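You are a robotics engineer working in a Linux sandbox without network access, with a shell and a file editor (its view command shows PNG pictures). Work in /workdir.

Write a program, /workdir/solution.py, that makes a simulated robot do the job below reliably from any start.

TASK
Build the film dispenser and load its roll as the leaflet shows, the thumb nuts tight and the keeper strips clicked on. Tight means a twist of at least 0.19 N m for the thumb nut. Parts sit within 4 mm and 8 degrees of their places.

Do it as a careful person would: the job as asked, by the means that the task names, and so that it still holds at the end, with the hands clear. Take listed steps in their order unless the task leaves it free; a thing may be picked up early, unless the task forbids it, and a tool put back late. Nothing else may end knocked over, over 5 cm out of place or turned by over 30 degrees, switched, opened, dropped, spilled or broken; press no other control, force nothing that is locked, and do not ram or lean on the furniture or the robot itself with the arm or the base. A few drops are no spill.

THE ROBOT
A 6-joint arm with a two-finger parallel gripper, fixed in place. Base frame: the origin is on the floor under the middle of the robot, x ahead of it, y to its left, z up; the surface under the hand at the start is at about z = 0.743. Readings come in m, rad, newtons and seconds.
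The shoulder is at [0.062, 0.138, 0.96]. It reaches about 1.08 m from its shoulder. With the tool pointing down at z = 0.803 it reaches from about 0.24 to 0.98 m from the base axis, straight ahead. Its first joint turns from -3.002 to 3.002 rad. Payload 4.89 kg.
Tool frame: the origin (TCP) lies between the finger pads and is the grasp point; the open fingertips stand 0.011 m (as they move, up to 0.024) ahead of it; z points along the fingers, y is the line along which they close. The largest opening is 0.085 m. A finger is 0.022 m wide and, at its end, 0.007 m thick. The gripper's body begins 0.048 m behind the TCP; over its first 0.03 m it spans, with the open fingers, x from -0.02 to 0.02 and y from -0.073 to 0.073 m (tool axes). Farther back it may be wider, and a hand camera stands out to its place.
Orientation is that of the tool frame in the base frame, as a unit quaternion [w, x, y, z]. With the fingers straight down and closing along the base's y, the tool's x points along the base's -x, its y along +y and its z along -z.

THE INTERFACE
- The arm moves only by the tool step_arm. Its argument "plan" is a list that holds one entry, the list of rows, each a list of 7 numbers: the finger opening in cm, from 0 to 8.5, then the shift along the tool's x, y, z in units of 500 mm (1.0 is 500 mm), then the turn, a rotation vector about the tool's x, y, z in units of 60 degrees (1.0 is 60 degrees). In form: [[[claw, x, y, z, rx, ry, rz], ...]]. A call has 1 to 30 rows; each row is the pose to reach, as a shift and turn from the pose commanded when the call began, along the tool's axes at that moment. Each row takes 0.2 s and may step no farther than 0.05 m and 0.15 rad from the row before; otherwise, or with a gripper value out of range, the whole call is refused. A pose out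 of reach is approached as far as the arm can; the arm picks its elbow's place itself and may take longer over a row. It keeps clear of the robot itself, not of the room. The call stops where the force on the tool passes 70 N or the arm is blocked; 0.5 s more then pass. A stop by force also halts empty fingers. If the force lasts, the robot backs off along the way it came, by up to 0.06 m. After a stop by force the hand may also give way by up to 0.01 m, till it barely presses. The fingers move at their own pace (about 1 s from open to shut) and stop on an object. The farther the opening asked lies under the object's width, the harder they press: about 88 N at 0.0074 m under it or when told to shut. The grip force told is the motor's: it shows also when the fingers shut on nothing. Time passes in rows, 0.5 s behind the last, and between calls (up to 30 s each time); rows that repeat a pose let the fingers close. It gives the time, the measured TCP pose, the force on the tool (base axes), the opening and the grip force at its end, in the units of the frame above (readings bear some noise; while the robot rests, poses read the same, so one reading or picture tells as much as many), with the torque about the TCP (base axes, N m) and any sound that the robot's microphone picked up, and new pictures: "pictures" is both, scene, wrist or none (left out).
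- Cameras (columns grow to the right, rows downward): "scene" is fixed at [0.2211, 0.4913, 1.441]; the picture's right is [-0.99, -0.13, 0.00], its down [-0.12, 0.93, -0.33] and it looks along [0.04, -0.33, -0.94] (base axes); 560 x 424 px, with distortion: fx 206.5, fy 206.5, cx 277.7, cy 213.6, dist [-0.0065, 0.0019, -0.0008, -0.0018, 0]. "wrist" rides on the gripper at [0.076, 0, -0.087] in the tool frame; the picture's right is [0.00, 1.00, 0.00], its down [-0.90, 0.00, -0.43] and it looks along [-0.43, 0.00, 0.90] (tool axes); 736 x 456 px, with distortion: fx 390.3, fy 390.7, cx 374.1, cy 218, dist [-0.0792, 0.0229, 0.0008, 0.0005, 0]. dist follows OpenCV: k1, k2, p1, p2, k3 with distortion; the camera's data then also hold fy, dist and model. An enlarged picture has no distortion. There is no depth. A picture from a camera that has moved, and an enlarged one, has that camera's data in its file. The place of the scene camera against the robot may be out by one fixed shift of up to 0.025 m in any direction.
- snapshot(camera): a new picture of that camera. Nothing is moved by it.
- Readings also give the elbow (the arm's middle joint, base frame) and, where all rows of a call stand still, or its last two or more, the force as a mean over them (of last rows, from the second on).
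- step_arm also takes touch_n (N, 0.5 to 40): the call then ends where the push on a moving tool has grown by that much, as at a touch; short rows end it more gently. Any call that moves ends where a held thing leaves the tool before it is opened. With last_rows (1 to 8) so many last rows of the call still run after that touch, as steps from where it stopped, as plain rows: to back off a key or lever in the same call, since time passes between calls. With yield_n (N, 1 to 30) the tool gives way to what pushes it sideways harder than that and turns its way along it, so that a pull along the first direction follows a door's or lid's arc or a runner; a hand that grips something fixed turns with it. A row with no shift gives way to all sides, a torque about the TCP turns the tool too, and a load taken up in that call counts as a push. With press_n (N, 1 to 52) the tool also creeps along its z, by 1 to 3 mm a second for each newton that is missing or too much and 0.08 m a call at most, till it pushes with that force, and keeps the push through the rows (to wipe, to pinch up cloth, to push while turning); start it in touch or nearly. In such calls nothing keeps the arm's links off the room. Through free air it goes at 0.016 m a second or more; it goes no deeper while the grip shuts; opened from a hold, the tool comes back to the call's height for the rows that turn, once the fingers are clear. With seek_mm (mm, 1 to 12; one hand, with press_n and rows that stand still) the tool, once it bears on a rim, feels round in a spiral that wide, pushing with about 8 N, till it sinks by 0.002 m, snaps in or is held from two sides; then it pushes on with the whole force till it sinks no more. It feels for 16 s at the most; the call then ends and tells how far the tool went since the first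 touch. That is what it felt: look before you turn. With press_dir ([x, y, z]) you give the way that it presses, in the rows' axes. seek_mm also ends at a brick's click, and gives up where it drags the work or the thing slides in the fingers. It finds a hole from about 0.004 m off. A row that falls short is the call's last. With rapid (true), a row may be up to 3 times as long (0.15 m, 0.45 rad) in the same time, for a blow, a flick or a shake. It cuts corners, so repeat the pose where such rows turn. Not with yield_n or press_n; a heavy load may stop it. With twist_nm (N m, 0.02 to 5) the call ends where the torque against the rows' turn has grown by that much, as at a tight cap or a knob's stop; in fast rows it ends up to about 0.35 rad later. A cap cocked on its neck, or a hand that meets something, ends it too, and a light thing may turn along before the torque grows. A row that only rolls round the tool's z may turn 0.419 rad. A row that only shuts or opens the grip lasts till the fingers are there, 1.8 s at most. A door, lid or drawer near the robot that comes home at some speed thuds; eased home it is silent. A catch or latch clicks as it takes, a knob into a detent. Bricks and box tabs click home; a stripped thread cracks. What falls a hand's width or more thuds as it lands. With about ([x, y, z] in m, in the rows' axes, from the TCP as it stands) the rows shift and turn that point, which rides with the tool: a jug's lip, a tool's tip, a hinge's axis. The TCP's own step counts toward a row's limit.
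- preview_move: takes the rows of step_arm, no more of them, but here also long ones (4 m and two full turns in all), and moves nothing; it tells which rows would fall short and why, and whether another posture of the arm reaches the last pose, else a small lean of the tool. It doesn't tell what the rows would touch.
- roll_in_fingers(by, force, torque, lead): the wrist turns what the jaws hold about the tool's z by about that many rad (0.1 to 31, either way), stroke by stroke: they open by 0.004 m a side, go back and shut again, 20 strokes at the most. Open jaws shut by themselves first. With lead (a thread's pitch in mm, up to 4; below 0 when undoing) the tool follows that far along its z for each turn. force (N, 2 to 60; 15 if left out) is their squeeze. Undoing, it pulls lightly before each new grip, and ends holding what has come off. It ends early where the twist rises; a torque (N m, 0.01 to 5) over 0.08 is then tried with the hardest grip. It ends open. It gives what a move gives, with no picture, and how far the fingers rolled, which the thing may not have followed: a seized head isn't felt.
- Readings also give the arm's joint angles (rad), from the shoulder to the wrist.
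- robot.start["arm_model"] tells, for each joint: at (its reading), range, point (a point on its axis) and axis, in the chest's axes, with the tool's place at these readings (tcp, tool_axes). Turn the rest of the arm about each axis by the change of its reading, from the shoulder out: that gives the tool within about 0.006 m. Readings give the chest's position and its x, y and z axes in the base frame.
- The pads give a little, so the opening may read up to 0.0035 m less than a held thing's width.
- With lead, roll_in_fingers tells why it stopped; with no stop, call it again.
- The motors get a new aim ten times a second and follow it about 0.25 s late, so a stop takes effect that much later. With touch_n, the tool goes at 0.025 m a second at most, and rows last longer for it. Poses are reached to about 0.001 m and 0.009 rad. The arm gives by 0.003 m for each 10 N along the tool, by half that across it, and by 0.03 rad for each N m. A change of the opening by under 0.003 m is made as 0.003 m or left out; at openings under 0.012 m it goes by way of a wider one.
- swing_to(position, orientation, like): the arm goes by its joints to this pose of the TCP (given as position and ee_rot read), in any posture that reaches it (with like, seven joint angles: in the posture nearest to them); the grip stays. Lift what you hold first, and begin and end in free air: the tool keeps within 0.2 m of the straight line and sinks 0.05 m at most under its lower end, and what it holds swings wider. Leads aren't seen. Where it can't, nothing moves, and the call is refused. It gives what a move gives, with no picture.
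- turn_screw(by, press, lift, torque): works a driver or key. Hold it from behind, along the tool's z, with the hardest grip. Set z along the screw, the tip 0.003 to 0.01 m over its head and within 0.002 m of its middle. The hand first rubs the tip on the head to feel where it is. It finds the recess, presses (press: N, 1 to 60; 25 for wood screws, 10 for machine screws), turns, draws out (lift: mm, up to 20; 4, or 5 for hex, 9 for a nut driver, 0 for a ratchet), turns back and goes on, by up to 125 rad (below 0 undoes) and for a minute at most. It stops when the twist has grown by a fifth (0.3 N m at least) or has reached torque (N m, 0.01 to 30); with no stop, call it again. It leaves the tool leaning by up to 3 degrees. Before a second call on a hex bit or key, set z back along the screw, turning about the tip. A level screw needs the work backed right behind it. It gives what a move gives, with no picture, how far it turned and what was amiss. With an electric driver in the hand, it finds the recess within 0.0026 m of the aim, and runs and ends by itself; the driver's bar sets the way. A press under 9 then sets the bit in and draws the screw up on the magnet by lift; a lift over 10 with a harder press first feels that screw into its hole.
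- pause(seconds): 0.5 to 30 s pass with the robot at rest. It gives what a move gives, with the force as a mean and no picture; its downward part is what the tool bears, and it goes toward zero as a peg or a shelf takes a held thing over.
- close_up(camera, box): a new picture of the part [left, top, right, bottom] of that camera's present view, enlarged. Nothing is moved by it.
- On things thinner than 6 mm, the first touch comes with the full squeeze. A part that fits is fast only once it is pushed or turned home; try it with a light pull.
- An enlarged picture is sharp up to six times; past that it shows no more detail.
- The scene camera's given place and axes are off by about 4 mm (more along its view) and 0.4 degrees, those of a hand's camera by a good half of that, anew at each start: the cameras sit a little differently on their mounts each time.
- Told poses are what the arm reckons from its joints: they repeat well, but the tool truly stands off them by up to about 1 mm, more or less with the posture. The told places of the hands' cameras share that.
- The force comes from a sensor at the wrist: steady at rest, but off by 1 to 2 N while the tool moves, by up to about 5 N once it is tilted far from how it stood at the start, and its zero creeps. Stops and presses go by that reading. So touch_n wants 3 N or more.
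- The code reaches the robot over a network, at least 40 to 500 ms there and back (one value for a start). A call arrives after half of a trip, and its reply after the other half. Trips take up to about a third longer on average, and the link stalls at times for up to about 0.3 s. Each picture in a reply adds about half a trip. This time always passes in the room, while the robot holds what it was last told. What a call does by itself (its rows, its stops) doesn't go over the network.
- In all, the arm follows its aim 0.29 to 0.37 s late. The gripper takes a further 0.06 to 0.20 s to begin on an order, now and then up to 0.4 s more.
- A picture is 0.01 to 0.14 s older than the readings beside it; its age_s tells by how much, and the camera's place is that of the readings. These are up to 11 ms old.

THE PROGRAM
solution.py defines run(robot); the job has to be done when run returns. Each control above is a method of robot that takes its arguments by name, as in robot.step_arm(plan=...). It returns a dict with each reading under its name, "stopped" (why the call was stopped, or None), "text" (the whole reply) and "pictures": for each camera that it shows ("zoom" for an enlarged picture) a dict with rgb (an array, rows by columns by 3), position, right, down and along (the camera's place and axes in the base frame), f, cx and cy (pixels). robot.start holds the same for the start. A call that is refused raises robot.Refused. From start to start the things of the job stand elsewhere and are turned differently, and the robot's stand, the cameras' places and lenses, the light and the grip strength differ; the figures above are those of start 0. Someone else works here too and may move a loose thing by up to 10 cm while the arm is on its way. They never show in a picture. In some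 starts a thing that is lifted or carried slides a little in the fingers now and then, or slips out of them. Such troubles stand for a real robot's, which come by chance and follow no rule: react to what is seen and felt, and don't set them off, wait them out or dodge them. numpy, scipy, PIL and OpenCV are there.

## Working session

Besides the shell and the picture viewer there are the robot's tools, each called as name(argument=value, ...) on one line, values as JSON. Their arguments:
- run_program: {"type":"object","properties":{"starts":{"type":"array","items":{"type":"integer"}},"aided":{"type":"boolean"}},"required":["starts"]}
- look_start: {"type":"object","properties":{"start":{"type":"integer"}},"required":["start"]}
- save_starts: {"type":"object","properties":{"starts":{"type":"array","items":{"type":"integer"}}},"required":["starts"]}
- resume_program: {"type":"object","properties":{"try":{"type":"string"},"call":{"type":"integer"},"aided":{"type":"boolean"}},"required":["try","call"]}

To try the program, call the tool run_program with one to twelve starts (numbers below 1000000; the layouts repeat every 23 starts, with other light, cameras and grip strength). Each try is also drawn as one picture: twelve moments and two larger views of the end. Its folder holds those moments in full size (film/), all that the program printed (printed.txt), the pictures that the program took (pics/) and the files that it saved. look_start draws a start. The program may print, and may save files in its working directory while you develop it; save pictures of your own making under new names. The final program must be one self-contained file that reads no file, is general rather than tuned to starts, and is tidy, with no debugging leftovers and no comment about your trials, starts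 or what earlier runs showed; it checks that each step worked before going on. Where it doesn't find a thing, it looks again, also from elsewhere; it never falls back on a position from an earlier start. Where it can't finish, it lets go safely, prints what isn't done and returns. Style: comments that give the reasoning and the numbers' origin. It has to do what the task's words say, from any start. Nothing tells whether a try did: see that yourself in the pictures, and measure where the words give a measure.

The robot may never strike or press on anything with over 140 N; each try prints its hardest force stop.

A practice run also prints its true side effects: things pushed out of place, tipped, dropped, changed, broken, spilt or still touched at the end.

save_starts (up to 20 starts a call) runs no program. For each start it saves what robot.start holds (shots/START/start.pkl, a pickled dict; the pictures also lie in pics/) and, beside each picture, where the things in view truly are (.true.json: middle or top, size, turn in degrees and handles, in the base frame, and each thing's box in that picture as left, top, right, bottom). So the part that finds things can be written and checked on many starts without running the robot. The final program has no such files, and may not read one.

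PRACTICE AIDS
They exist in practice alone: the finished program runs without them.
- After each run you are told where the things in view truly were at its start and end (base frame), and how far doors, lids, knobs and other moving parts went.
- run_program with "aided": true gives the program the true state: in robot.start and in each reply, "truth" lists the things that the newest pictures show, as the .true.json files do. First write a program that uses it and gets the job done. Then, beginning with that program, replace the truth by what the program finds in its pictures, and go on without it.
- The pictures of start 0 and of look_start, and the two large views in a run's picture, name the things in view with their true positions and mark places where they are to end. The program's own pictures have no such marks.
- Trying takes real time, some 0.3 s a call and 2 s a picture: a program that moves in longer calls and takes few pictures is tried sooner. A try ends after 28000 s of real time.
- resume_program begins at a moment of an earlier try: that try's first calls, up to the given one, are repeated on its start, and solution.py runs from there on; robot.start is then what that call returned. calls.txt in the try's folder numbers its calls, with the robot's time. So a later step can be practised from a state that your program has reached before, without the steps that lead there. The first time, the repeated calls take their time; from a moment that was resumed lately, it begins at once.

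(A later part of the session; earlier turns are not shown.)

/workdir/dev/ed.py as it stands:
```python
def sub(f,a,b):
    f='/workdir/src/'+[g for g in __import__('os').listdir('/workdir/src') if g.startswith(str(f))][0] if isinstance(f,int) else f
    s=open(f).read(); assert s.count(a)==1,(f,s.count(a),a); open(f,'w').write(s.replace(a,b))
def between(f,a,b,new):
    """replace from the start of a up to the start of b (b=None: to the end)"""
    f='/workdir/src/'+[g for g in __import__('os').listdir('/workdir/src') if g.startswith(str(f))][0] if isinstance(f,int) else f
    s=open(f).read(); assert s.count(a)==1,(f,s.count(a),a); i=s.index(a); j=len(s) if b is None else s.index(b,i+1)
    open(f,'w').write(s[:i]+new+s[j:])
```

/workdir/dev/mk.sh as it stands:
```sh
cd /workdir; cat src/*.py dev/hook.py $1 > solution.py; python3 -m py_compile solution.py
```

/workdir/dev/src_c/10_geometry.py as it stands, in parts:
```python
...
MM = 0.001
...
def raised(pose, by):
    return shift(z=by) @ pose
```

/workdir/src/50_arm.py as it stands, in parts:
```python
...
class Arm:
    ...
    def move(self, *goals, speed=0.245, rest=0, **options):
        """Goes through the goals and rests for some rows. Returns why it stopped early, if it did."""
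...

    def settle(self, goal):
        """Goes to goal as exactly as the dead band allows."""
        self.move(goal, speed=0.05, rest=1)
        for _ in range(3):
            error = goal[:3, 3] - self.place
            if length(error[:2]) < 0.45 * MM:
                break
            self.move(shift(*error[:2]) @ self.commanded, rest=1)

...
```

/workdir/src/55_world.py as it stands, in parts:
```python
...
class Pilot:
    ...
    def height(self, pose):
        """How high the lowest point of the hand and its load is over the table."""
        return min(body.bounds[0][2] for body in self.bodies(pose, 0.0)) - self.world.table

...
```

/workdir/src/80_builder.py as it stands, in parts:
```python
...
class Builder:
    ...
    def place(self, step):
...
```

run_program(starts=[439,440,441,442,443,444,445,446,447,448], aided=true)

```text
start 439: the program ran to its end; ended at 1683 s after 915 calls; force stops 1, the hardest at 70 N; side effects: none; picture: runs/069_start439/film.png
truly, at the start (base frame, m): dispenser base middle [0.635, 0.281, 0.758], turned -51.0 degrees; side cheek middle [0.446, 0.495, 0.765], turned -167.0 degrees; side cheek middle [0.499, 0.63, 0.765], turned 48.0 degrees; cradle roller middle [0.854, 0.076, 0.764], turned -36.0 degrees; guide bar middle [0.668, 0.005, 0.749], turned -34.0 degrees; cradle roller middle [0.888, 0.123, 0.764], turned -36.0 degrees; guide bar middle [0.823, 0.032, 0.759], turned -36.0 degrees; narrow film roll middle [0.987, 0.241, 0.767], turned 22.0 degrees; dish post middle [0.29, 0.586, 0.761], turned -89.0 degrees; cup dish middle [0.341, 0.434, 0.754], turned -117.0 degrees; thumb nut middle [0.255, 0.512, 0.752], turned -155.0 degrees; thumb nut middle [0.357, 0.57, 0.752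], turned 123.0 degrees; thumb nut middle [0.337, 0.612, 0.752], turned 145.0 degrees; thumb nut middle [0.41, 0.604, 0.752], turned 75.0 degrees; keeper strip middle [0.439, 0.242, 0.749], turned 15.0 degrees; keeper strip middle [0.571, 0.107, 0.749], turned 44.0 degrees
truly, at the end (base frame, m): dispenser base middle [0.631, 0.279, 0.758], turned -51.0 degrees; side cheek middle [0.588, 0.39, 0.775], turned 129.0 degrees; side cheek middle [0.732, 0.215, 0.775], turned -51.0 degrees; cradle roller middle [0.676, 0.315, 0.778], turned -51.0 degrees; guide bar middle [0.699, 0.334, 0.784], turned -51.0 degrees; cradle roller middle [0.644, 0.29, 0.778], turned -51.0 degrees; guide bar middle [0.622, 0.271, 0.784], turned -51.0 degrees; narrow film roll middle [0.66, 0.302, 0.803], turned -51.0 degrees; dish post middle [0.578, 0.235, 0.771], turned -137.0 degrees; cup dish middle [0.578, 0.235, 0.795], turned -153.0 degrees; thumb nut middle [0.554, 0.381, 0.767], turned 45.0 degrees; thumb nut middle [0.715, 0.183, 0.767], turned -38.0 degrees; thumb nut middle [0.765, 0.224, 0.767], turned -30.0 degrees; thumb nut middle [0.604, 0.421, 0.767], turned -70.0 degrees; keeper strip middle [0.715, 0.235, 0.798], turned -51.0 degrees; keeper strip middle [0.605, 0.37, 0.798], turned 129.0 degrees
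rear left nut: tightened to 0.35 N m
front left nut: tightened to 0.32 N m
rear right nut: tightened to 0.36 N m
front right nut: tightened to 0.34 N m
The dispenser is built and loaded.
calls 915 clock 1683.1 wall 2034 cpu 143

start 440: the program ran to its end; ended at 1346 s after 671 calls; force stops 0; side effects: none; picture: runs/069_start440/film.png
truly, at the start (base frame, m): dispenser base middle [0.606, 0.461, 0.759], turned -36.0 degrees; side cheek middle [0.419, 0.787, 0.766], turned 20.0 degrees; side cheek middle [0.203, 0.797, 0.766], turned 75.0 degrees; cradle roller middle [0.734, 0.15, 0.754], turned -43.0 degrees; guide bar middle [0.801, 0.188, 0.758], turned -36.0 degrees; cradle roller middle [0.91, 0.251, 0.764], turned -36.0 degrees; guide bar middle [0.827, 0.223, 0.758], turned -36.0 degrees; narrow film roll middle [0.925, 0.359, 0.774], turned -36.0 degrees; dish post middle [0.342, 0.583, 0.762], turned 131.0 degrees; cup dish middle [0.276, 0.502, 0.755], turned 92.0 degrees; thumb nut middle [0.354, 0.413, 0.752], turned -34.0 degrees; thumb nut middle [0.514, 0.72, 0.752], turned -31.0 degrees; thumb nut middle [0.399, 0.602, 0.752], turned -138.0 degrees; thumb nut middle [0.297, 0.697, 0.752], turned 88.0 degrees; keeper strip middle [0.421, 0.408, 0.749], turned 50.0 degrees; keeper strip middle [0.529, 0.296, 0.749], turned 51.0 degrees
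truly, at the end (base frame, m): dispenser base middle [0.611, 0.465, 0.759], turned -37.0 degrees; side cheek middle [0.732, 0.423, 0.777], turned -38.0 degrees; side cheek middle [0.54, 0.569, 0.777], turned 143.0 degrees; cradle roller middle [0.622, 0.479, 0.78], turned -37.0 degrees; guide bar middle [0.604, 0.453, 0.786], turned -37.0 degrees; cradle roller middle [0.648, 0.513, 0.78], turned -37.0 degrees; guide bar middle [0.668, 0.538, 0.786], turned -37.0 degrees; narrow film roll middle [0.636, 0.496, 0.806], turned -37.0 degrees; dish post middle [0.567, 0.406, 0.773], turned 108.0 degrees; cup dish middle [0.567, 0.406, 0.798], turned 55.0 degrees; thumb nut middle [0.722, 0.386, 0.768], turned 159.0 degrees; thumb nut middle [0.507, 0.551, 0.768], turned -163.0 degrees; thumb nut middle [0.764, 0.441, 0.768], turned 56.0 degrees; thumb nut middle [0.548, 0.605, 0.768], turned -78.0 degrees; keeper strip middle [0.709, 0.44, 0.801], turned 143.0 degrees; keeper strip middle [0.562, 0.552, 0.801], turned 143.0 degrees
rear left nut: tightened to 0.49 N m
front left nut: tightened to 0.47 N m
rear right nut: tightened to 0.45 N m
front right nut: tightened to 0.43 N m
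The dispenser is built and loaded.
calls 671 clock 1345.5 wall 1476 cpu 126

start 441: the program ran to its end; ended at 1784 s after 800 calls; force stops 0; side effects: none; picture: runs/069_start441/film.png
truly, at the start (base frame, m): dispenser base middle [0.633, 0.393, 0.759], turned -49.0 degrees; side cheek middle [0.57, 0.633, 0.766], turned -73.0 degrees; side cheek middle [0.536, 0.813, 0.766], turned 116.0 degrees; cradle roller middle [0.846, 0.149, 0.766], turned -38.0 degrees; guide bar middle [0.783, 0.068, 0.76], turned -38.0 degrees; cradle roller middle [0.882, 0.195, 0.766], turned -38.0 degrees; guide bar middle [0.812, 0.106, 0.76], turned -38.0 degrees; narrow film roll middle [0.99, 0.283, 0.769], turned 25.0 degrees; dish post middle [0.358, 0.587, 0.762], turned 147.0 degrees; cup dish middle [0.411, 0.67, 0.755], turned -70.0 degrees; thumb nut middle [0.279, 0.73, 0.752], turned -103.0 degrees; thumb nut middle [0.779, 0.484, 0.752], turned -16.0 degrees; thumb nut middle [0.283, 0.614, 0.752], turned 122.0 degrees; thumb nut middle [0.455, 0.862, 0.752], turned 144.0 degrees; keeper strip middle [0.367, 0.462, 0.749], turned -136.0 degrees; keeper strip middle [0.602, 0.169, 0.749], turned -143.0 degrees
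truly, at the end (base frame, m): dispenser base middle [0.633, 0.393, 0.759], turned -49.0 degrees; side cheek middle [0.582, 0.511, 0.777], turned 131.0 degrees; side cheek middle [0.742, 0.328, 0.777], turned -49.0 degrees; guide bar middle [0.621, 0.384, 0.786], turned -49.0 degrees; cradle roller middle [0.646, 0.404, 0.78], turned -49.0 degrees; guide bar middle [0.703, 0.454, 0.786], turned -49.0 degrees; narrow film roll middle [0.663, 0.418, 0.807], turned -49.0 degrees; dish post middle [0.577, 0.344, 0.773], turned 8.0 degrees; cup dish middle [0.577, 0.344, 0.799], turned -89.0 degrees; thumb nut middle [0.546, 0.499, 0.768], turned 175.0 degrees; thumb nut middle [0.778, 0.338, 0.768], turned -110.0 degrees; thumb nut middle [0.598, 0.544, 0.768], turned 48.0 degrees; thumb nut middle [0.726, 0.293, 0.768], turned 4.0 degrees; keeper strip middle [0.723, 0.349, 0.802], turned -49.0 degrees; keeper strip middle [0.601, 0.489, 0.802], turned -49.0 degrees; leaflet middle [0.885, 0.59, 0.87], turned -53.0 degrees
rear left nut: tightened to 0.42 N m
front left nut: tightened to 0.44 N m
rear right nut: tightened to 0.43 N m
front right nut: tightened to 0.49 N m
right keeper: the keeper slipped out of the fingers
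post: the post slipped out of the fingers
post: the arm was stopped: stopped in row 1: the held thing left the tool; the commanded pose is now the measured one
dish: the dish has been moved
The dispenser is built and loaded.
calls 800 clock 1784.3 wall 1792 cpu 139

start 442: the program ran to its end; ended at 1303 s after 690 calls; force stops 0; side effects: none; picture: runs/069_start442/film.png
truly, at the start (base frame, m): dispenser base middle [0.704, 0.384, 0.748], turned -35.0 degrees; side cheek middle [0.519, 0.621, 0.755], turned 133.0 degrees; side cheek middle [0.654, 0.78, 0.755], turned 104.0 degrees; cradle roller middle [0.964, 0.193, 0.753], turned -37.0 degrees; guide bar middle [0.891, 0.024, 0.738], turned 124.0 degrees; cradle roller middle [0.996, 0.235, 0.753], turned -37.0 degrees; guide bar middle [0.935, 0.153, 0.747], turned -37.0 degrees; narrow film roll middle [1.047, 0.36, 0.758], turned -119.0 degrees; dish post middle [0.344, 0.533, 0.751], turned -139.0 degrees; cup dish middle [0.39, 0.467, 0.743], turned 46.0 degrees; thumb nut middle [0.309, 0.707, 0.74], turned -73.0 degrees; thumb nut middle [0.313, 0.613, 0.74], turned -116.0 degrees; thumb nut middle [0.43, 0.386, 0.74], turned 175.0 degrees; thumb nut middle [0.39, 0.568, 0.74], turned 45.0 degrees; keeper strip middle [0.575, 0.561, 0.738], turned 147.0 degrees; keeper strip middle [0.622, 0.249, 0.738], turned 53.0 degrees
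truly, at the end (base frame, m): dispenser base middle [0.703, 0.384, 0.748], turned -35.0 degrees; side cheek middle [0.623, 0.489, 0.766], turned 145.0 degrees; side cheek middle [0.829, 0.348, 0.766], turned -35.0 degrees; cradle roller middle [0.739, 0.437, 0.769], turned -35.0 degrees; guide bar middle [0.695, 0.372, 0.776], turned 145.0 degrees; cradle roller middle [0.714, 0.399, 0.769], turned -35.0 degrees; guide bar middle [0.758, 0.463, 0.776], turned -35.0 degrees; narrow film roll middle [0.726, 0.418, 0.797], turned -35.0 degrees; dish post middle [0.659, 0.322, 0.762], turned -173.0 degrees; cup dish middle [0.659, 0.322, 0.788], turned 11.0 degrees; thumb nut middle [0.63, 0.527, 0.757], turned -160.0 degrees; thumb nut middle [0.822, 0.309, 0.757], turned 124.0 degrees; thumb nut middle [0.589, 0.469, 0.757], turned 99.0 degrees; thumb nut middle [0.862, 0.367, 0.757], turned -57.0 degrees; keeper strip middle [0.647, 0.473, 0.792], turned 145.0 degrees; keeper strip middle [0.805, 0.364, 0.792], turned 145.0 degrees
rear left nut: tightened to 0.43 N m
front left nut: tightened to 0.48 N m
rear right nut: tightened to 0.46 N m
front right nut: tightened to 0.47 N m
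The dispenser is built and loaded.
calls 690 clock 1303.4 wall 1431 cpu 119

start 443: the program ran to its end; ended at 1510 s after 739 calls; force stops 0; side effects: none; picture: runs/069_start443/film.png
truly, at the start (base frame, m): dispenser base middle [0.585, 0.418, 0.75], turned -45.0 degrees; side cheek middle [0.285, 0.558, 0.757], turned 127.0 degrees; side cheek middle [0.514, 0.757, 0.757], turned -65.0 degrees; cradle roller middle [0.817, 0.17, 0.755], turned -27.0 degrees; guide bar middle [0.764, 0.048, 0.74], turned 158.0 degrees; cradle roller middle [0.843, 0.22, 0.755], turned -27.0 degrees; guide bar middle [0.793, 0.123, 0.749], turned -27.0 degrees; narrow film roll middle [1.009, 0.361, 0.757], turned -8.0 degrees; dish post middle [0.447, 0.581, 0.753], turned -170.0 degrees; cup dish middle [0.292, 0.75, 0.746], turned 74.0 degrees; thumb nut middle [0.574, 0.657, 0.742], turned -105.0 degrees; thumb nut middle [0.236, 0.633, 0.742], turned 176.0 degrees; thumb nut middle [0.621, 0.608, 0.742], turned -171.0 degrees; thumb nut middle [0.136, 0.672, 0.742], turned -152.0 degrees; keeper strip middle [0.358, 0.39, 0.74], turned 53.0 degrees; keeper strip middle [0.486, 0.276, 0.74], turned -117.0 degrees
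truly, at the end (base frame, m): dispenser base middle [0.584, 0.417, 0.75], turned -45.0 degrees; side cheek middle [0.521, 0.536, 0.769], turned 136.0 degrees; side cheek middle [0.704, 0.358, 0.769], turned -44.0 degrees; guide bar middle [0.574, 0.406, 0.778], turned 136.0 degrees; cradle roller middle [0.597, 0.431, 0.772], turned -44.0 degrees; guide bar middle [0.652, 0.487, 0.778], turned -44.0 degrees; narrow film roll middle [0.613, 0.446, 0.8], turned -44.0 degrees; dish post middle [0.529, 0.361, 0.765], turned 176.0 degrees; cup dish middle [0.529, 0.361, 0.791], turned 44.0 degrees; thumb nut middle [0.536, 0.573, 0.759], turned 51.0 degrees; thumb nut middle [0.485, 0.522, 0.759], turned -44.0 degrees; thumb nut middle [0.69, 0.32, 0.759], turned -65.0 degrees; thumb nut middle [0.74, 0.372, 0.759], turned -73.0 degrees; keeper strip middle [0.683, 0.379, 0.795], turned 136.0 degrees; keeper strip middle [0.542, 0.515, 0.795], turned -45.0 degrees; leaflet middle [0.829, 0.656, 0.872], turned -43.0 degrees
rear left nut: tightened to 0.47 N m
front left nut: tightened to 0.46 N m
rear right nut: tightened to 0.60 N m
front right nut: tightened to 0.42 N m
rear bar: the bar slipped out of the fingers
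left keeper: the keeper has been moved
The dispenser is built and loaded.
calls 739 clock 1510.1 wall 1594 cpu 131

start 444: the program ran to its end; ended at 1513 s after 703 calls; force stops 0; side effects: none; picture: runs/069_start444/film.png
truly, at the start (base frame, m): dispenser base middle [0.72, 0.344, 0.758], turned -51.0 degrees; side cheek middle [0.563, 0.563, 0.765], turned -171.0 degrees; side cheek middle [0.461, 0.658, 0.765], turned -63.0 degrees; cradle roller middle [0.938, 0.067, 0.764], turned -34.0 degrees; guide bar middle [0.796, -0.037, 0.749], turned 120.0 degrees; cradle roller middle [0.968, 0.113, 0.764], turned -34.0 degrees; guide bar middle [0.909, 0.024, 0.759], turned -34.0 degrees; narrow film roll middle [1.062, 0.234, 0.767], turned 41.0 degrees; dish post middle [0.631, 0.678, 0.761], turned 146.0 degrees; cup dish middle [0.443, 0.41, 0.755], turned -103.0 degrees; thumb nut middle [0.516, 0.364, 0.752], turned 99.0 degrees; thumb nut middle [0.331, 0.514, 0.752], turned 172.0 degrees; thumb nut middle [0.542, 0.443, 0.752], turned -163.0 degrees; thumb nut middle [0.393, 0.569, 0.752], turned 129.0 degrees; keeper strip middle [0.565, 0.26, 0.749], turned 13.0 degrees; keeper strip middle [0.685, 0.118, 0.749], turned 19.0 degrees
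truly, at the end (base frame, m): dispenser base middle [0.711, 0.342, 0.758], turned -51.0 degrees; side cheek middle [0.67, 0.453, 0.775], turned 129.0 degrees; side cheek middle [0.811, 0.277, 0.775], turned -51.0 degrees; guide bar middle [0.703, 0.333, 0.784], turned 129.0 degrees; cradle roller middle [0.725, 0.352, 0.778], turned -51.0 degrees; guide bar middle [0.78, 0.396, 0.784], turned -51.0 degrees; narrow film roll middle [0.741, 0.365, 0.803], turned -51.0 degrees; dish post middle [0.658, 0.299, 0.772], turned 110.0 degrees; cup dish middle [0.658, 0.299, 0.795], turned -124.0 degrees; thumb nut middle [0.795, 0.245, 0.767], turned -163.0 degrees; thumb nut middle [0.845, 0.286, 0.767], turned -111.0 degrees; thumb nut middle [0.685, 0.484, 0.767], turned -51.0 degrees; thumb nut middle [0.635, 0.444, 0.767], turned -138.0 degrees; keeper strip middle [0.795, 0.297, 0.798], turned -51.0 degrees; keeper strip middle [0.687, 0.432, 0.798], turned 129.0 degrees; leaflet middle [0.942, 0.54, 0.879], turned -54.0 degrees
rear left nut: tightened to 0.44 N m
front left nut: tightened to 0.44 N m
rear right nut: it didn't get tight
rear right nut: tightened to 0.52 N m
front right nut: tightened to 0.44 N m
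The dispenser is built and loaded.
calls 703 clock 1512.9 wall 1610 cpu 116

start 445: the program ran to its end; ended at 1337 s after 698 calls; force stops 0; side effects: none; picture: runs/069_start445/film.png
truly, at the start (base frame, m): dispenser base middle [0.634, 0.362, 0.759], turned -47.0 degrees; side cheek middle [0.414, 0.622, 0.766], turned 40.0 degrees; side cheek middle [0.424, 0.751, 0.766], turned 41.0 degrees; cradle roller middle [0.86, 0.129, 0.764], turned -41.0 degrees; guide bar middle [0.802, -0.004, 0.749], turned -17.0 degrees; cradle roller middle [0.896, 0.171, 0.764], turned -41.0 degrees; guide bar middle [0.827, 0.09, 0.759], turned -41.0 degrees; narrow film roll middle [1.016, 0.316, 0.765], turned 116.0 degrees; dish post middle [0.317, 0.573, 0.762], turned 93.0 degrees; cup dish middle [0.314, 0.416, 0.755], turned 161.0 degrees; thumb nut middle [0.543, 0.693, 0.752], turned 32.0 degrees; thumb nut middle [0.209, 0.601, 0.752], turned 54.0 degrees; thumb nut middle [0.232, 0.642, 0.752], turned -37.0 degrees; thumb nut middle [0.483, 0.526, 0.752], turned -139.0 degrees; keeper strip middle [0.436, 0.32, 0.749], turned 32.0 degrees; keeper strip middle [0.562, 0.2, 0.749], turned 30.0 degrees
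truly, at the end (base frame, m): dispenser base middle [0.634, 0.361, 0.759], turned -47.0 degrees; side cheek middle [0.579, 0.477, 0.777], turned 133.0 degrees; side cheek middle [0.746, 0.301, 0.777], turned -47.0 degrees; guide bar middle [0.702, 0.425, 0.786], turned -46.0 degrees; cradle roller middle [0.647, 0.373, 0.78], turned -46.0 degrees; guide bar middle [0.623, 0.352, 0.786], turned -47.0 degrees; narrow film roll middle [0.663, 0.388, 0.807], turned -46.0 degrees; dish post middle [0.58, 0.311, 0.773], turned 46.0 degrees; cup dish middle [0.58, 0.311, 0.798], turned 129.0 degrees; thumb nut middle [0.593, 0.511, 0.768], turned -53.0 degrees; thumb nut middle [0.781, 0.313, 0.768], turned -53.0 degrees; thumb nut middle [0.543, 0.464, 0.768], turned -112.0 degrees; thumb nut middle [0.731, 0.266, 0.768], turned 128.0 degrees; keeper strip middle [0.726, 0.321, 0.802], turned 133.0 degrees; keeper strip middle [0.598, 0.456, 0.802], turned 133.0 degrees; leaflet middle [0.807, 0.535, 0.868], turned -44.0 degrees
rear left nut: tightened to 0.44 N m
front left nut: tightened to 0.44 N m
rear right nut: tightened to 0.49 N m
front right nut: tightened to 0.49 N m
The dispenser is built and loaded.
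calls 698 clock 1336.7 wall 1415 cpu 104

start 446: the program ran to its end; ended at 1321 s after 717 calls; force stops 0; side effects: none; picture: runs/069_start446/film.png
truly, at the start (base frame, m): dispenser base middle [0.666, 0.344, 0.753], turned 123.0 degrees; side cheek middle [0.552, 0.547, 0.76], turned 141.0 degrees; side cheek middle [0.396, 0.687, 0.76], turned -47.0 degrees; cradle roller middle [0.807, 0.105, 0.759], turned -50.0 degrees; guide bar middle [0.612, 0.125, 0.744], turned -54.0 degrees; cradle roller middle [0.852, 0.143, 0.759], turned -50.0 degrees; guide bar middle [0.798, -0.067, 0.744], turned -155.0 degrees; narrow film roll middle [1.006, 0.307, 0.759], turned -174.0 degrees; dish post middle [0.302, 0.509, 0.756], turned 38.0 degrees; cup dish middle [0.345, 0.444, 0.749], turned 162.0 degrees; thumb nut middle [0.264, 0.677, 0.747], turned -25.0 degrees; thumb nut middle [0.436, 0.484, 0.747], turned -89.0 degrees; thumb nut middle [0.296, 0.572, 0.747], turned -66.0 degrees; keeper strip middle [0.483, 0.313, 0.744], turned 38.0 degrees; keeper strip middle [0.615, 0.152, 0.744], turned 35.0 degrees; roller rest middle [0.823, 0.119, 0.745], turned -50.0 degrees
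truly, at the end (base frame, m): dispenser base middle [0.667, 0.344, 0.753], turned 122.0 degrees; side cheek middle [0.575, 0.421, 0.77], turned 123.0 degrees; side cheek middle [0.698, 0.228, 0.77], turned -57.0 degrees; cradle roller middle [0.619, 0.313, 0.773], turned -58.0 degrees; guide bar middle [0.679, 0.351, 0.779], turned 123.0 degrees; cradle roller middle [0.654, 0.335, 0.773], turned -58.0 degrees; guide bar middle [0.594, 0.296, 0.779], turned 123.0 degrees; narrow film roll middle [0.637, 0.323, 0.799], turned 122.0 degrees; dish post middle [0.727, 0.382, 0.767], turned 11.0 degrees; cup dish middle [0.727, 0.382, 0.791], turned 135.0 degrees; thumb nut middle [0.678, 0.198, 0.762], turned 117.0 degrees; thumb nut middle [0.732, 0.233, 0.762], turned 75.0 degrees; thumb nut middle [0.594, 0.451, 0.762], turned 111.0 degrees; thumb nut middle [0.539, 0.416, 0.762], turned 119.0 degrees; keeper strip middle [0.589, 0.398, 0.794], turned 123.0 degrees; keeper strip middle [0.683, 0.25, 0.794], turned 123.0 degrees
rear left nut: tightened to 0.43 N m
front left nut: tightened to 0.43 N m
rear right nut: tightened to 0.45 N m
front right nut: tightened to 0.45 N m
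The dispenser is built and loaded.
calls 717 clock 1320.7 wall 1460 cpu 125

start 447: the program ran to its end; ended at 1659 s after 703 calls; force stops 0; side effects: none; picture: runs/069_start447/film.png
truly, at the start (base frame, m): dispenser base middle [0.731, 0.51, 0.761], turned 134.0 degrees; side cheek middle [0.578, 0.736, 0.769], turned 138.0 degrees; side cheek middle [0.515, 0.89, 0.769], turned -48.0 degrees; cradle roller middle [0.897, 0.246, 0.766], turned -44.0 degrees; guide bar middle [0.826, 0.173, 0.76], turned -44.0 degrees; cradle roller middle [0.938, 0.288, 0.766], turned -44.0 degrees; guide bar middle [0.8, 0.117, 0.751], turned 138.0 degrees; narrow film roll middle [1.05, 0.281, 0.776], turned 144.0 degrees; dish post middle [0.578, 0.638, 0.764], turned -70.0 degrees; cup dish middle [0.408, 0.573, 0.757], turned 164.0 degrees; thumb nut middle [0.351, 0.761, 0.753], turned 148.0 degrees; thumb nut middle [0.364, 0.684, 0.753], turned 29.0 degrees; thumb nut middle [0.275, 0.667, 0.753], turned -27.0 degrees; thumb nut middle [0.457, 0.436, 0.753], turned 1.0 degrees; keeper strip middle [0.518, 0.457, 0.751], turned 43.0 degrees; keeper strip middle [0.595, 0.332, 0.751], turned 164.0 degrees
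truly, at the end (base frame, m): dispenser base middle [0.731, 0.508, 0.761], turned 133.0 degrees; side cheek middle [0.789, 0.385, 0.78], turned -47.0 degrees; side cheek middle [0.611, 0.574, 0.78], turned 133.0 degrees; cradle roller middle [0.683, 0.463, 0.783], turned -47.0 degrees; guide bar middle [0.742, 0.519, 0.79], turned -47.0 degrees; cradle roller middle [0.717, 0.495, 0.783], turned -47.0 degrees; guide bar middle [0.659, 0.44, 0.79], turned 133.0 degrees; narrow film roll middle [0.699, 0.48, 0.812], turned -47.0 degrees; dish post middle [0.788, 0.563, 0.776], turned -177.0 degrees; cup dish middle [0.788, 0.563, 0.803], turned 178.0 degrees; thumb nut middle [0.773, 0.348, 0.771], turned -14.0 degrees; thumb nut middle [0.574, 0.561, 0.771], turned -102.0 degrees; thumb nut middle [0.827, 0.399, 0.771], turned 171.0 degrees; thumb nut middle [0.627, 0.611, 0.771], turned -101.0 degrees; keeper strip middle [0.632, 0.552, 0.807], turned 133.0 degrees; keeper strip middle [0.768, 0.407, 0.807], turned 133.0 degrees
rear left nut: tightened to 0.45 N m
front left nut: tightened to 0.49 N m
rear right nut: tightened to 0.42 N m
front right nut: tightened to 0.47 N m
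The dispenser is built and loaded.
calls 703 clock 1658.7 wall 1695 cpu 127

start 448: the program ran to its end; ended at 1595 s after 702 calls; force stops 0; side effects: none; picture: runs/069_start448/film.png
truly, at the start (base frame, m): dispenser base middle [0.698, 0.249, 0.752], turned -39.0 degrees; side cheek middle [0.636, 0.495, 0.759], turned -49.0 degrees; side cheek middle [0.399, 0.666, 0.759], turned 110.0 degrees; cradle roller middle [0.855, -0.001, 0.758], turned -56.0 degrees; guide bar middle [0.775, -0.056, 0.753], turned -56.0 degrees; cradle roller middle [0.901, 0.03, 0.758], turned -56.0 degrees; guide bar middle [0.813, -0.03, 0.753], turned -56.0 degrees; narrow film roll middle [1.022, 0.116, 0.761], turned -114.0 degrees; dish post middle [0.533, 0.59, 0.755], turned -91.0 degrees; cup dish middle [0.34, 0.362, 0.748], turned -7.0 degrees; thumb nut middle [0.499, 0.43, 0.746], turned -103.0 degrees; thumb nut middle [0.455, 0.403, 0.746], turned 129.0 degrees; thumb nut middle [0.544, 0.383, 0.746], turned -143.0 degrees; thumb nut middle [0.312, 0.526, 0.746], turned 110.0 degrees; keeper strip middle [0.454, 0.245, 0.743], turned 41.0 degrees; keeper strip middle [0.552, 0.12, 0.743], turned -121.0 degrees
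truly, at the end (base frame, m): dispenser base middle [0.696, 0.25, 0.752], turned -38.0 degrees; side cheek middle [0.631, 0.349, 0.769], turned 141.0 degrees; side cheek middle [0.807, 0.209, 0.769], turned -38.0 degrees; cradle roller middle [0.732, 0.295, 0.772], turned -38.0 degrees; guide bar middle [0.689, 0.24, 0.778], turned -38.0 degrees; cradle roller middle [0.707, 0.263, 0.772], turned -38.0 degrees; guide bar middle [0.75, 0.317, 0.778], turned -38.0 degrees; narrow film roll middle [0.719, 0.279, 0.797], turned 142.0 degrees; dish post middle [0.653, 0.197, 0.765], turned -127.0 degrees; cup dish middle [0.653, 0.197, 0.789], turned -30.0 degrees; thumb nut middle [0.639, 0.383, 0.761], turned -132.0 degrees; thumb nut middle [0.6, 0.333, 0.761], turned 97.0 degrees; thumb nut middle [0.838, 0.225, 0.761], turned 176.0 degrees; thumb nut middle [0.798, 0.175, 0.761], turned 51.0 degrees; keeper strip middle [0.787, 0.226, 0.792], turned 142.0 degrees; keeper strip middle [0.652, 0.333, 0.792], turned -38.0 degrees
rear left nut: the nut has been moved
rear left nut: tightened to 0.50 N m
front left nut: tightened to 0.45 N m
rear right nut: tightened to 0.44 N m
front right nut: tightened to 0.51 N m
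The dispenser is built and loaded.
calls 702 clock 1594.8 wall 1647 cpu 131
```

```bash
cd /workdir; L=runs/069_start439/log.txt; n=$(grep -n "passed its limit" $L | cut -d: -f1); sed -n "$((n-7)),$((n+3))p" $L | cut -c1-250; sed -n '/grip keeper/,/grip roll /p' $L | grep "press_n\|snap" | cut -c1-150; echo; L=runs/069_start444/log.txt; n=$(grep -n "didn't get" $L | cut -d: -f1); sed -n "$((n-24)),$((n+14))p" $L | cut -c1-210; for f in runs/069*/log.txt; do grep -h "heard: snap" $f | cut -c1-100; done
```

```text
[45 63s]   fit measure_base base 0.93/0.95 n 420 [ 0.   0.7  0.4 -1.4  0.9 -0.2] err [ 1.   0.9 -1.4] tilt 0 pic [0]
[45 63s]   fit measure_base base 0.94/0.95 n 390 [ 0.2  0.1 -0.2 -0.8 -0.4  1.1] err [0.6 0.4 1.1] tilt 0 pic [0]
[45 63s]   fit measure_base base 0.96/0.96 n 430 [-0.1  0.1  0.3  0.1 -0.1 -0.1] err [0.5 0.6 1.5] tilt 0 pic [0]
[45 63s]   fit measure_base base 0.98/0.98 n 349 [-0.3 -0.   0.2 -0.2  0.2 -0.1] err [0.3 0.7 1.4] tilt 0 pic [0]
[45 63s]   fit measure_base base 0.91/0.96 n 467 [ 0.  -0.  -0.   0.3  0.   0.1] err [0.4 0.5 1.2] tilt 0 pic [0]
[45 63s]   fit measure_base base 0.93/0.95 n 418 [-0.1 -0.   0.1 -0.5  0.3 -0.2] err [0.4 0.6 1.3] tilt 0 pic [0]
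[45 63s]   fit measure_base base 0.94/0.95 n 391 [ 0.1  0.  -0.2 -0.2  0.   0.8] err [0.6 0.4 1. ] tilt 0 pic [0]
[48 71s]    step_arm {'touch_n': 4} [635.5 281.8 777.6] F [ 0.7 -0.6  1.5] Mz 0.01 w 0.0 28.0 ['stops so far: 1, the hardest at 70 N', 'stopped in row 7: the force on the tool passed its limit at 70 N (the readings are from after the stop); the c']
[49 73s]    step_arm {'press_n': 4} [635.5 281.8 777.6] F [-0.8 -0.9  5. ] Mz 0.0 w 0.0 27.5 ['stops so far: 1, the hardest at 70 N']
[50 74s]    step_arm {} [635.5 281.7 790.3] F [ 0.2 -0.4 -0.1] Mz -0.02 w 0.0 28.0 ['stops so far: 1, the hardest at 70 N']
[50 74s]  feel 1.0
[775 1429s]    step_arm {'press_n': 14} [610.3 372.7 821.1] F [-1.6 -0.6 13.8] Mz 0.04 w 0.0133 29.7 ['stops so far: 1, the hardest at 70 N']
[781 1440s]    step_arm {'press_n': 26} [609.1 371.7 828.4] F [-7.3 -5.  25.4] Mz 0.02 w 0.0 24.7 ['heard: snap', 'stops so far: 1, the hardest at 70 
[817 1499s]    step_arm {'press_n': 14} [719.1 237.  821.6] F [-2.5 -0.5 13.5] Mz 0.06 w 0.0133 26.0 ['stops so far: 1, the hardest at 70 N']
[823 1509s]    step_arm {'press_n': 26} [719.2 237.6 829.4] F [-5.1 -2.1 24.9] Mz 0.03 w 0.0 25.5 ['stops so far: 1, the hardest at 70 N']
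[824 1511s]    step_arm {'press_n': 40} [719.2 237.7 829.2] F [-9.3 -3.3 39.3] Mz 0.05 w 0.0 24.9 ['stops so far: 1, the hardest at 70 N']
[825 1513s]    step_arm {'press_n': 52} [718.7 237.4 828.3] F [-13.5  -2.9  50.7] Mz 0.03 w 0.0 24.9 ['heard: snap', 'stops so far: 1, the hardest at 

[256 567s]    step_arm {'touch_n': 4} [642.6 446.6 799.4] F [ 1.1 -0.6  1. ] Mz 0.02 w 0.0 64.0 ['stopped in row 7: the force on the tool changed by as much as was asked; the commanded pose now lies on the ro']
[257 568s]    step_arm {'press_n': 4} [642.5 446.6 799.3] F [ 0.4 -1.   4.4] Mz 0.02 w 0.0 69.7 []
[258 570s]  feel 0.9
[261 574s]   fit locate_base base 0.79/0.90 n 943 [ 0.  -0.1  0.   0.   0.  -3. ] err [ 0.5 -0.   2.1] tilt 0 pic [261]
[261 574s]   fit sees_fitted nut 0.80/0.88 n 51 [ 0.3 -0.6  0.  -0.  -0.4  0. ] err [-0.2 -0.5 -1.2] tilt 0 pic [261]
[261 574s]  sees front left nut True
[261 574s]  grip nut [330.4 513.4 751.8] r 0.58 cost 0.0 fits 1 lean 0 roll 0.1 open+18 t 0.1
[261 574s]  grip nut [515.8 363.7 751.5] r 0.58 cost 0.0 fits 1 lean 0 roll -0.1 open+18 t 0.1
[266 583s]   fit fit_closely nut 0.96/0.99 n 119 err [-0.5  0.2 -0. ] tilt 0 pic [264, 266]
[266 583s]  grip nut [330.5 514.2 752. ] r 0.58 cost 0.0 fits 1 lean 0 roll 0.1 open+18 t 0.1
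[269 588s]   fit last_look nut 0.95/1.00 n 77 [0.2 0.1 0.  0.  0.  0. ] err [-0.3  0.4 -0. ] tilt 0 pic [269]
[272 594s]    step_arm {'touch_n': 6} [330.4 513.8 772.6] F [ 1.1 -0.4 -0.1] Mz 0.0 w 0.0424 0.1 []
[281 611s]   fit locate_held nut 0.89/0.92 n 73 [-1.3 -0.2  1.1  0.5  7.8  0. ] err [ 0.9  0.7 -0.5] tilt 0 pic [281]
[281 611s]   fit locate_held nut 0.86/0.87 n 71 [-1.7 -0.2  1.6  0.8 16.9  0.1] err [ 1.2  0.7 -1. ] tilt 0 pic [281]
[281 611s]   fit locate_base base 0.95/0.98 n 632 [-0.3 -0.8  0.   0.   0.  -0. ] err [-0.4 -0.3  2.1] tilt 0 pic [281]
[281 611s]   fit locate_seat base 0.96/0.98 n 175 [-0.2 -0.   0.   0.   0.  -0.4] err [-0.5 -0.1  2.1] tilt 0 pic [281]
[285 618s]    step_arm {'touch_n': 4.5} [851.6 289.9 801. ] F [ 1.3 -0.3 -0.8] Mz -0.01 w 0.0239 75.7 ['stopped in row 5: the force on the tool changed by as much as was asked; the commanded pose now lies on th
[285 618s]  lower short 13.5
[286 635s]    step_arm {'press_n': 8, 'seek_mm': 3} [843.5 286.7 792.7] F [-4.8 -3.4  9.8] Mz 0.0 w 0.0239 74.4 ['the tool went since the first touch: [-0.0075, -0.0028, -0.0003]']
[292 648s]    step_arm {'touch_n': 6} [852.4 289.7 803.7] F [ 1.4 -0.3  0.4] Mz -0.01 w 0.0325 0.1 ['stopped in row 1: the force on the tool changed by as much as was asked; the commanded pose now lies on the r
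[298 660s]   fit locate_base base 0.40/0.47 n 468 [-2.9  0.7  0.   0.   0.  -5.3] err [6.3 4.4 2.1] tilt 0 pic [298]
[298 660s]   fit locate_base base 0.76/0.83 n 469 [-3.1 -7.5  0.   0.   0.  -9.6] err [-0.1 -0.7  2.1] tilt 0 pic [298]
[298 660s]   fit sees_fitted nut 0.88/0.90 n 50 [ 1.1 -0.4  0.3 -0.6  0.1 -0. ] err [-0.1 -1.  -5.6] tilt 0 pic [298]
[298 660s]  sees rear right nut True
[298 660s] PRINT rear right nut: it didn't get tight
[302 672s]    step_arm {'touch_n': 6} [844.  286.2 790.4] F [ 0.8 -0.3 -0.4] Mz 0.03 w 0.0333 0.2 []
[307 680s]    step_arm {'twist_nm': 0.2} [844.9 286.4 789.8] F [ 0.9 -0.4 -0.4] Mz 0.0 w 0.0239 26.7 []
[308 685s]    step_arm {'twist_nm': 0.12, 'press_n': 6} [844.6 286.9 789. ] F [-0.3  1.4  5.3] Mz 0.0 w 0.0239 26.0 []
[309 691s]    step_arm {'twist_nm': 0.2} [844.6 286.5 788.5] F [ 1.1 -0.3 -0.3] Mz -0.02 w 0.0237 26.6 []
[310 696s]    step_arm {'twist_nm': 0.12, 'press_n': 6} [844.6 286.8 787.4] F [-1.  -1.6  5.4] Mz 0.0 w 0.0237 25.7 []
[311 702s]    step_arm {'twist_nm': 0.2} [844.8 286.6 788.7] F [ 0.4 -0.4 -0.7] Mz 0.02 w 0.0237 21.9 []
[312 708s]    step_arm {'twist_nm': 0.12, 'press_n': 6} [844.7 287.  787.7] F [-0.3  1.3  4.9] Mz 0.0 w 0.0237 22.9 []
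[313 714s]    step_arm {'twist_nm': 0.2} [844.8 286.3 788.5] F [ 0.6 -0.1  0.1] Mz 0.01 w 0.0237 27.3 []
[314 719s]    step_arm {'twist_nm': 0.12, 'press_n': 6} [844.7 286.7 787.6] F [-0.7  1.5  5.3] Mz 0.01 w 0.0237 26.8 []
[315 725s]    step_arm {'twist_nm': 0.2} [845.  286.6 788.9] F [ 0.9 -0.4  0.2] Mz 0.03 w 0.0239 27.0 []
[316 730s]    step_arm {'twist_nm': 0.12, 'press_n': 6} [844.9 286.7 788.2] F [0.1 1.6 4.4] Mz 0.01 w 0.0239 26.9 []
[317 736s]    step_arm {'twist_nm': 0.2} [845.1 286.3 788.5] F [ 1.  -0.3 -0.6] Mz -0.03 w 0.0239 34.6 []
[318 742s]    step_arm {'twist_nm': 0.12, 'press_n': 6} [844.9 286.7 787.7] F [-1.  -1.1  4.9] Mz -0.01 w 0.0239 34.2 []
[319 748s]    step_arm {'twist_nm': 0.2} [845.  286.3 788.3] F [ 0.8 -0.4 -0.1] Mz 0.01 w 0.0244 33.4 []
[781 1440s]    step_arm {'press_n': 26} [609.1 371.7 828.4] F [-7.3 -5.  25.4] Mz 0.02 w 0.0 24.7 ['
[825 1513s]    step_arm {'press_n': 52} [718.7 237.4 828.3] F [-13.5  -2.9  50.7] Mz 0.03 w 0.0 24.9
[536 1120s]    step_arm {'press_n': 40} [559.7 550.4 831.7] F [-7.6 -6.4 39.2] Mz -0.05 w 0.0 61.0 [
[574 1184s]    step_arm {'press_n': 40} [709.6 439.1 831.8] F [-7.9 -4.5 39.7] Mz 0.08 w 0.0 61.0 ['
[560 1318s]    step_arm {'press_n': 52} [600.4 490.  832.1] F [-13.4  -8.1  51.4] Mz 0.02 w 0.0 39.8
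[652 1496s]    step_arm {'press_n': 52} [723.  348.4 832.3] F [-13.8  -6.   51.1] Mz 0.02 w 0.0 39.5
[550 1069s]    step_arm {'press_n': 40} [646.3 472.4 822.8] F [-9.7 -5.8 40.1] Mz -0.02 w 0.0 34.1 [
[591 1135s]    step_arm {'press_n': 40} [802.7 363.2 822.7] F [-13.2  -3.1  38.5] Mz 0.0 w 0.0 33.3 
[608 1274s]    step_arm {'press_n': 14} [542.4 515.6 815.7] F [-4.  -3.3 13.3] Mz 0.01 w 0.0147 68.5
[639 1332s]    step_arm {'press_n': 14} [683.4 379.5 816.9] F [-2.9 -0.9 12.7] Mz 0.02 w 0.0147 68.3
[569 1262s]    step_arm {'press_n': 26} [686.6 433.2 828.5] F [-3.7 -3.8 23.8] Mz 0.04 w 0.0 69.7 ['
[608 1333s]    step_arm {'press_n': 40} [794.3 297.8 828.4] F [-10.4  -3.4  38.7] Mz 0.04 w 0.0 69.9
[560 1102s]    step_arm {'press_n': 26} [598.1 456.8 832.5] F [-5.2 -3.8 24.6] Mz 0.01 w 0.0 56.1 ['
[595 1162s]    step_arm {'press_n': 40} [726.5 321.2 832.2] F [-11.5  -5.4  41. ] Mz 0.01 w 0.0 55.7
[580 1099s]    step_arm {'press_n': 40} [682.6 249.9 822.9] F [-10.7  -2.   39.9] Mz -0.01 w 0.0 70.
[619 1159s]    step_arm {'press_n': 40} [588.1 397.9 823.1] F [-10.3  -5.3  40.1] Mz 0.03 w 0.0 70.5
[577 1384s]    step_arm {'press_n': 26} [768.  407.2 836.3] F [-7.1 -2.4 23.9] Mz 0.04 w 0.0 42.3 ['
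[613 1459s]    step_arm {'press_n': 26} [631.3 551.7 836.3] F [-6.9 -5.5 25.1] Mz 0.02 w 0.0 42.1 ['
[571 1336s]    step_arm {'touch_n': 4.5} [651.4 332.5 813.6] F [ 1.9  0.1 -1.4] Mz 0.0 w 0.0132 57.7
[608 1406s]    step_arm {'touch_n': 4.5} [786.6 225.6 814. ] F [ 0.6  0.7 -2. ] Mz 0.0 w 0.0132 50.5
```

```bash
cd /workdir; grep -n "touch_n" src/*.py
```

```text
src/60_eyes.py:101:        felt = arm.move(raised(above, -30 * MM), speed=0.015, touch_n=4)
src/80_builder.py:126:        if arm.move(goal, touch_n=6) and length(arm.place - goal[:3, 3]) > 2 * MM:
src/80_builder.py:150:        arm.move(raised(arm.commanded, goal[2, 3] - arm.place[2] - 6 * MM), speed=0.014, touch_n=4.5)
src/80_builder.py:255:        if not arm.move(pose, touch_n=6):
src/80_builder.py:327:        self.arm.move(raised(self.arm.commanded, -self.pilot.height(self.arm.commanded)), touch_n=5)
```

```bash
cd /workdir; python3 - <<'E'
exec(open('dev/ed.py').read())
sub(50,'''    def settle(self, goal):''','''    def creep(self, goal, force):
        """Goes toward goal till the tool meets this force. Returns why it stopped early, if it did.

        The fingers are rigid, so their blow grows with the speed; 8 mm/s keep it far under the 140 N allowed."""
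        return self.move(goal, speed=0.008, touch_n=force)

    def settle(self, goal):''')
sub(60,'arm.move(raised(above, -30 * MM), speed=0.015, touch_n=4)','arm.creep(raised(above, -30 * MM), 4)')
sub(80,'arm.move(goal, touch_n=6)','arm.creep(goal, 6)')
sub(80,'arm.move(raised(arm.commanded, goal[2, 3] - arm.place[2] - 6 * MM), speed=0.014, touch_n=4.5)','arm.creep(raised(arm.commanded, goal[2, 3] - arm.place[2] - 6 * MM), 4.5)')
sub(80,'arm.move(pose, touch_n=6)','arm.creep(pose, 6)')
sub(80,'self.arm.move(raised(self.arm.commanded, -self.pilot.height(self.arm.commanded)), touch_n=5)','self.arm.creep(raised(self.arm.commanded, -self.pilot.height(self.arm.commanded)), 5)')
E
sh dev/final.sh; sh dev/mk.sh
```

```text
unused run
undefined {'setback'}
2383 lines; []
```

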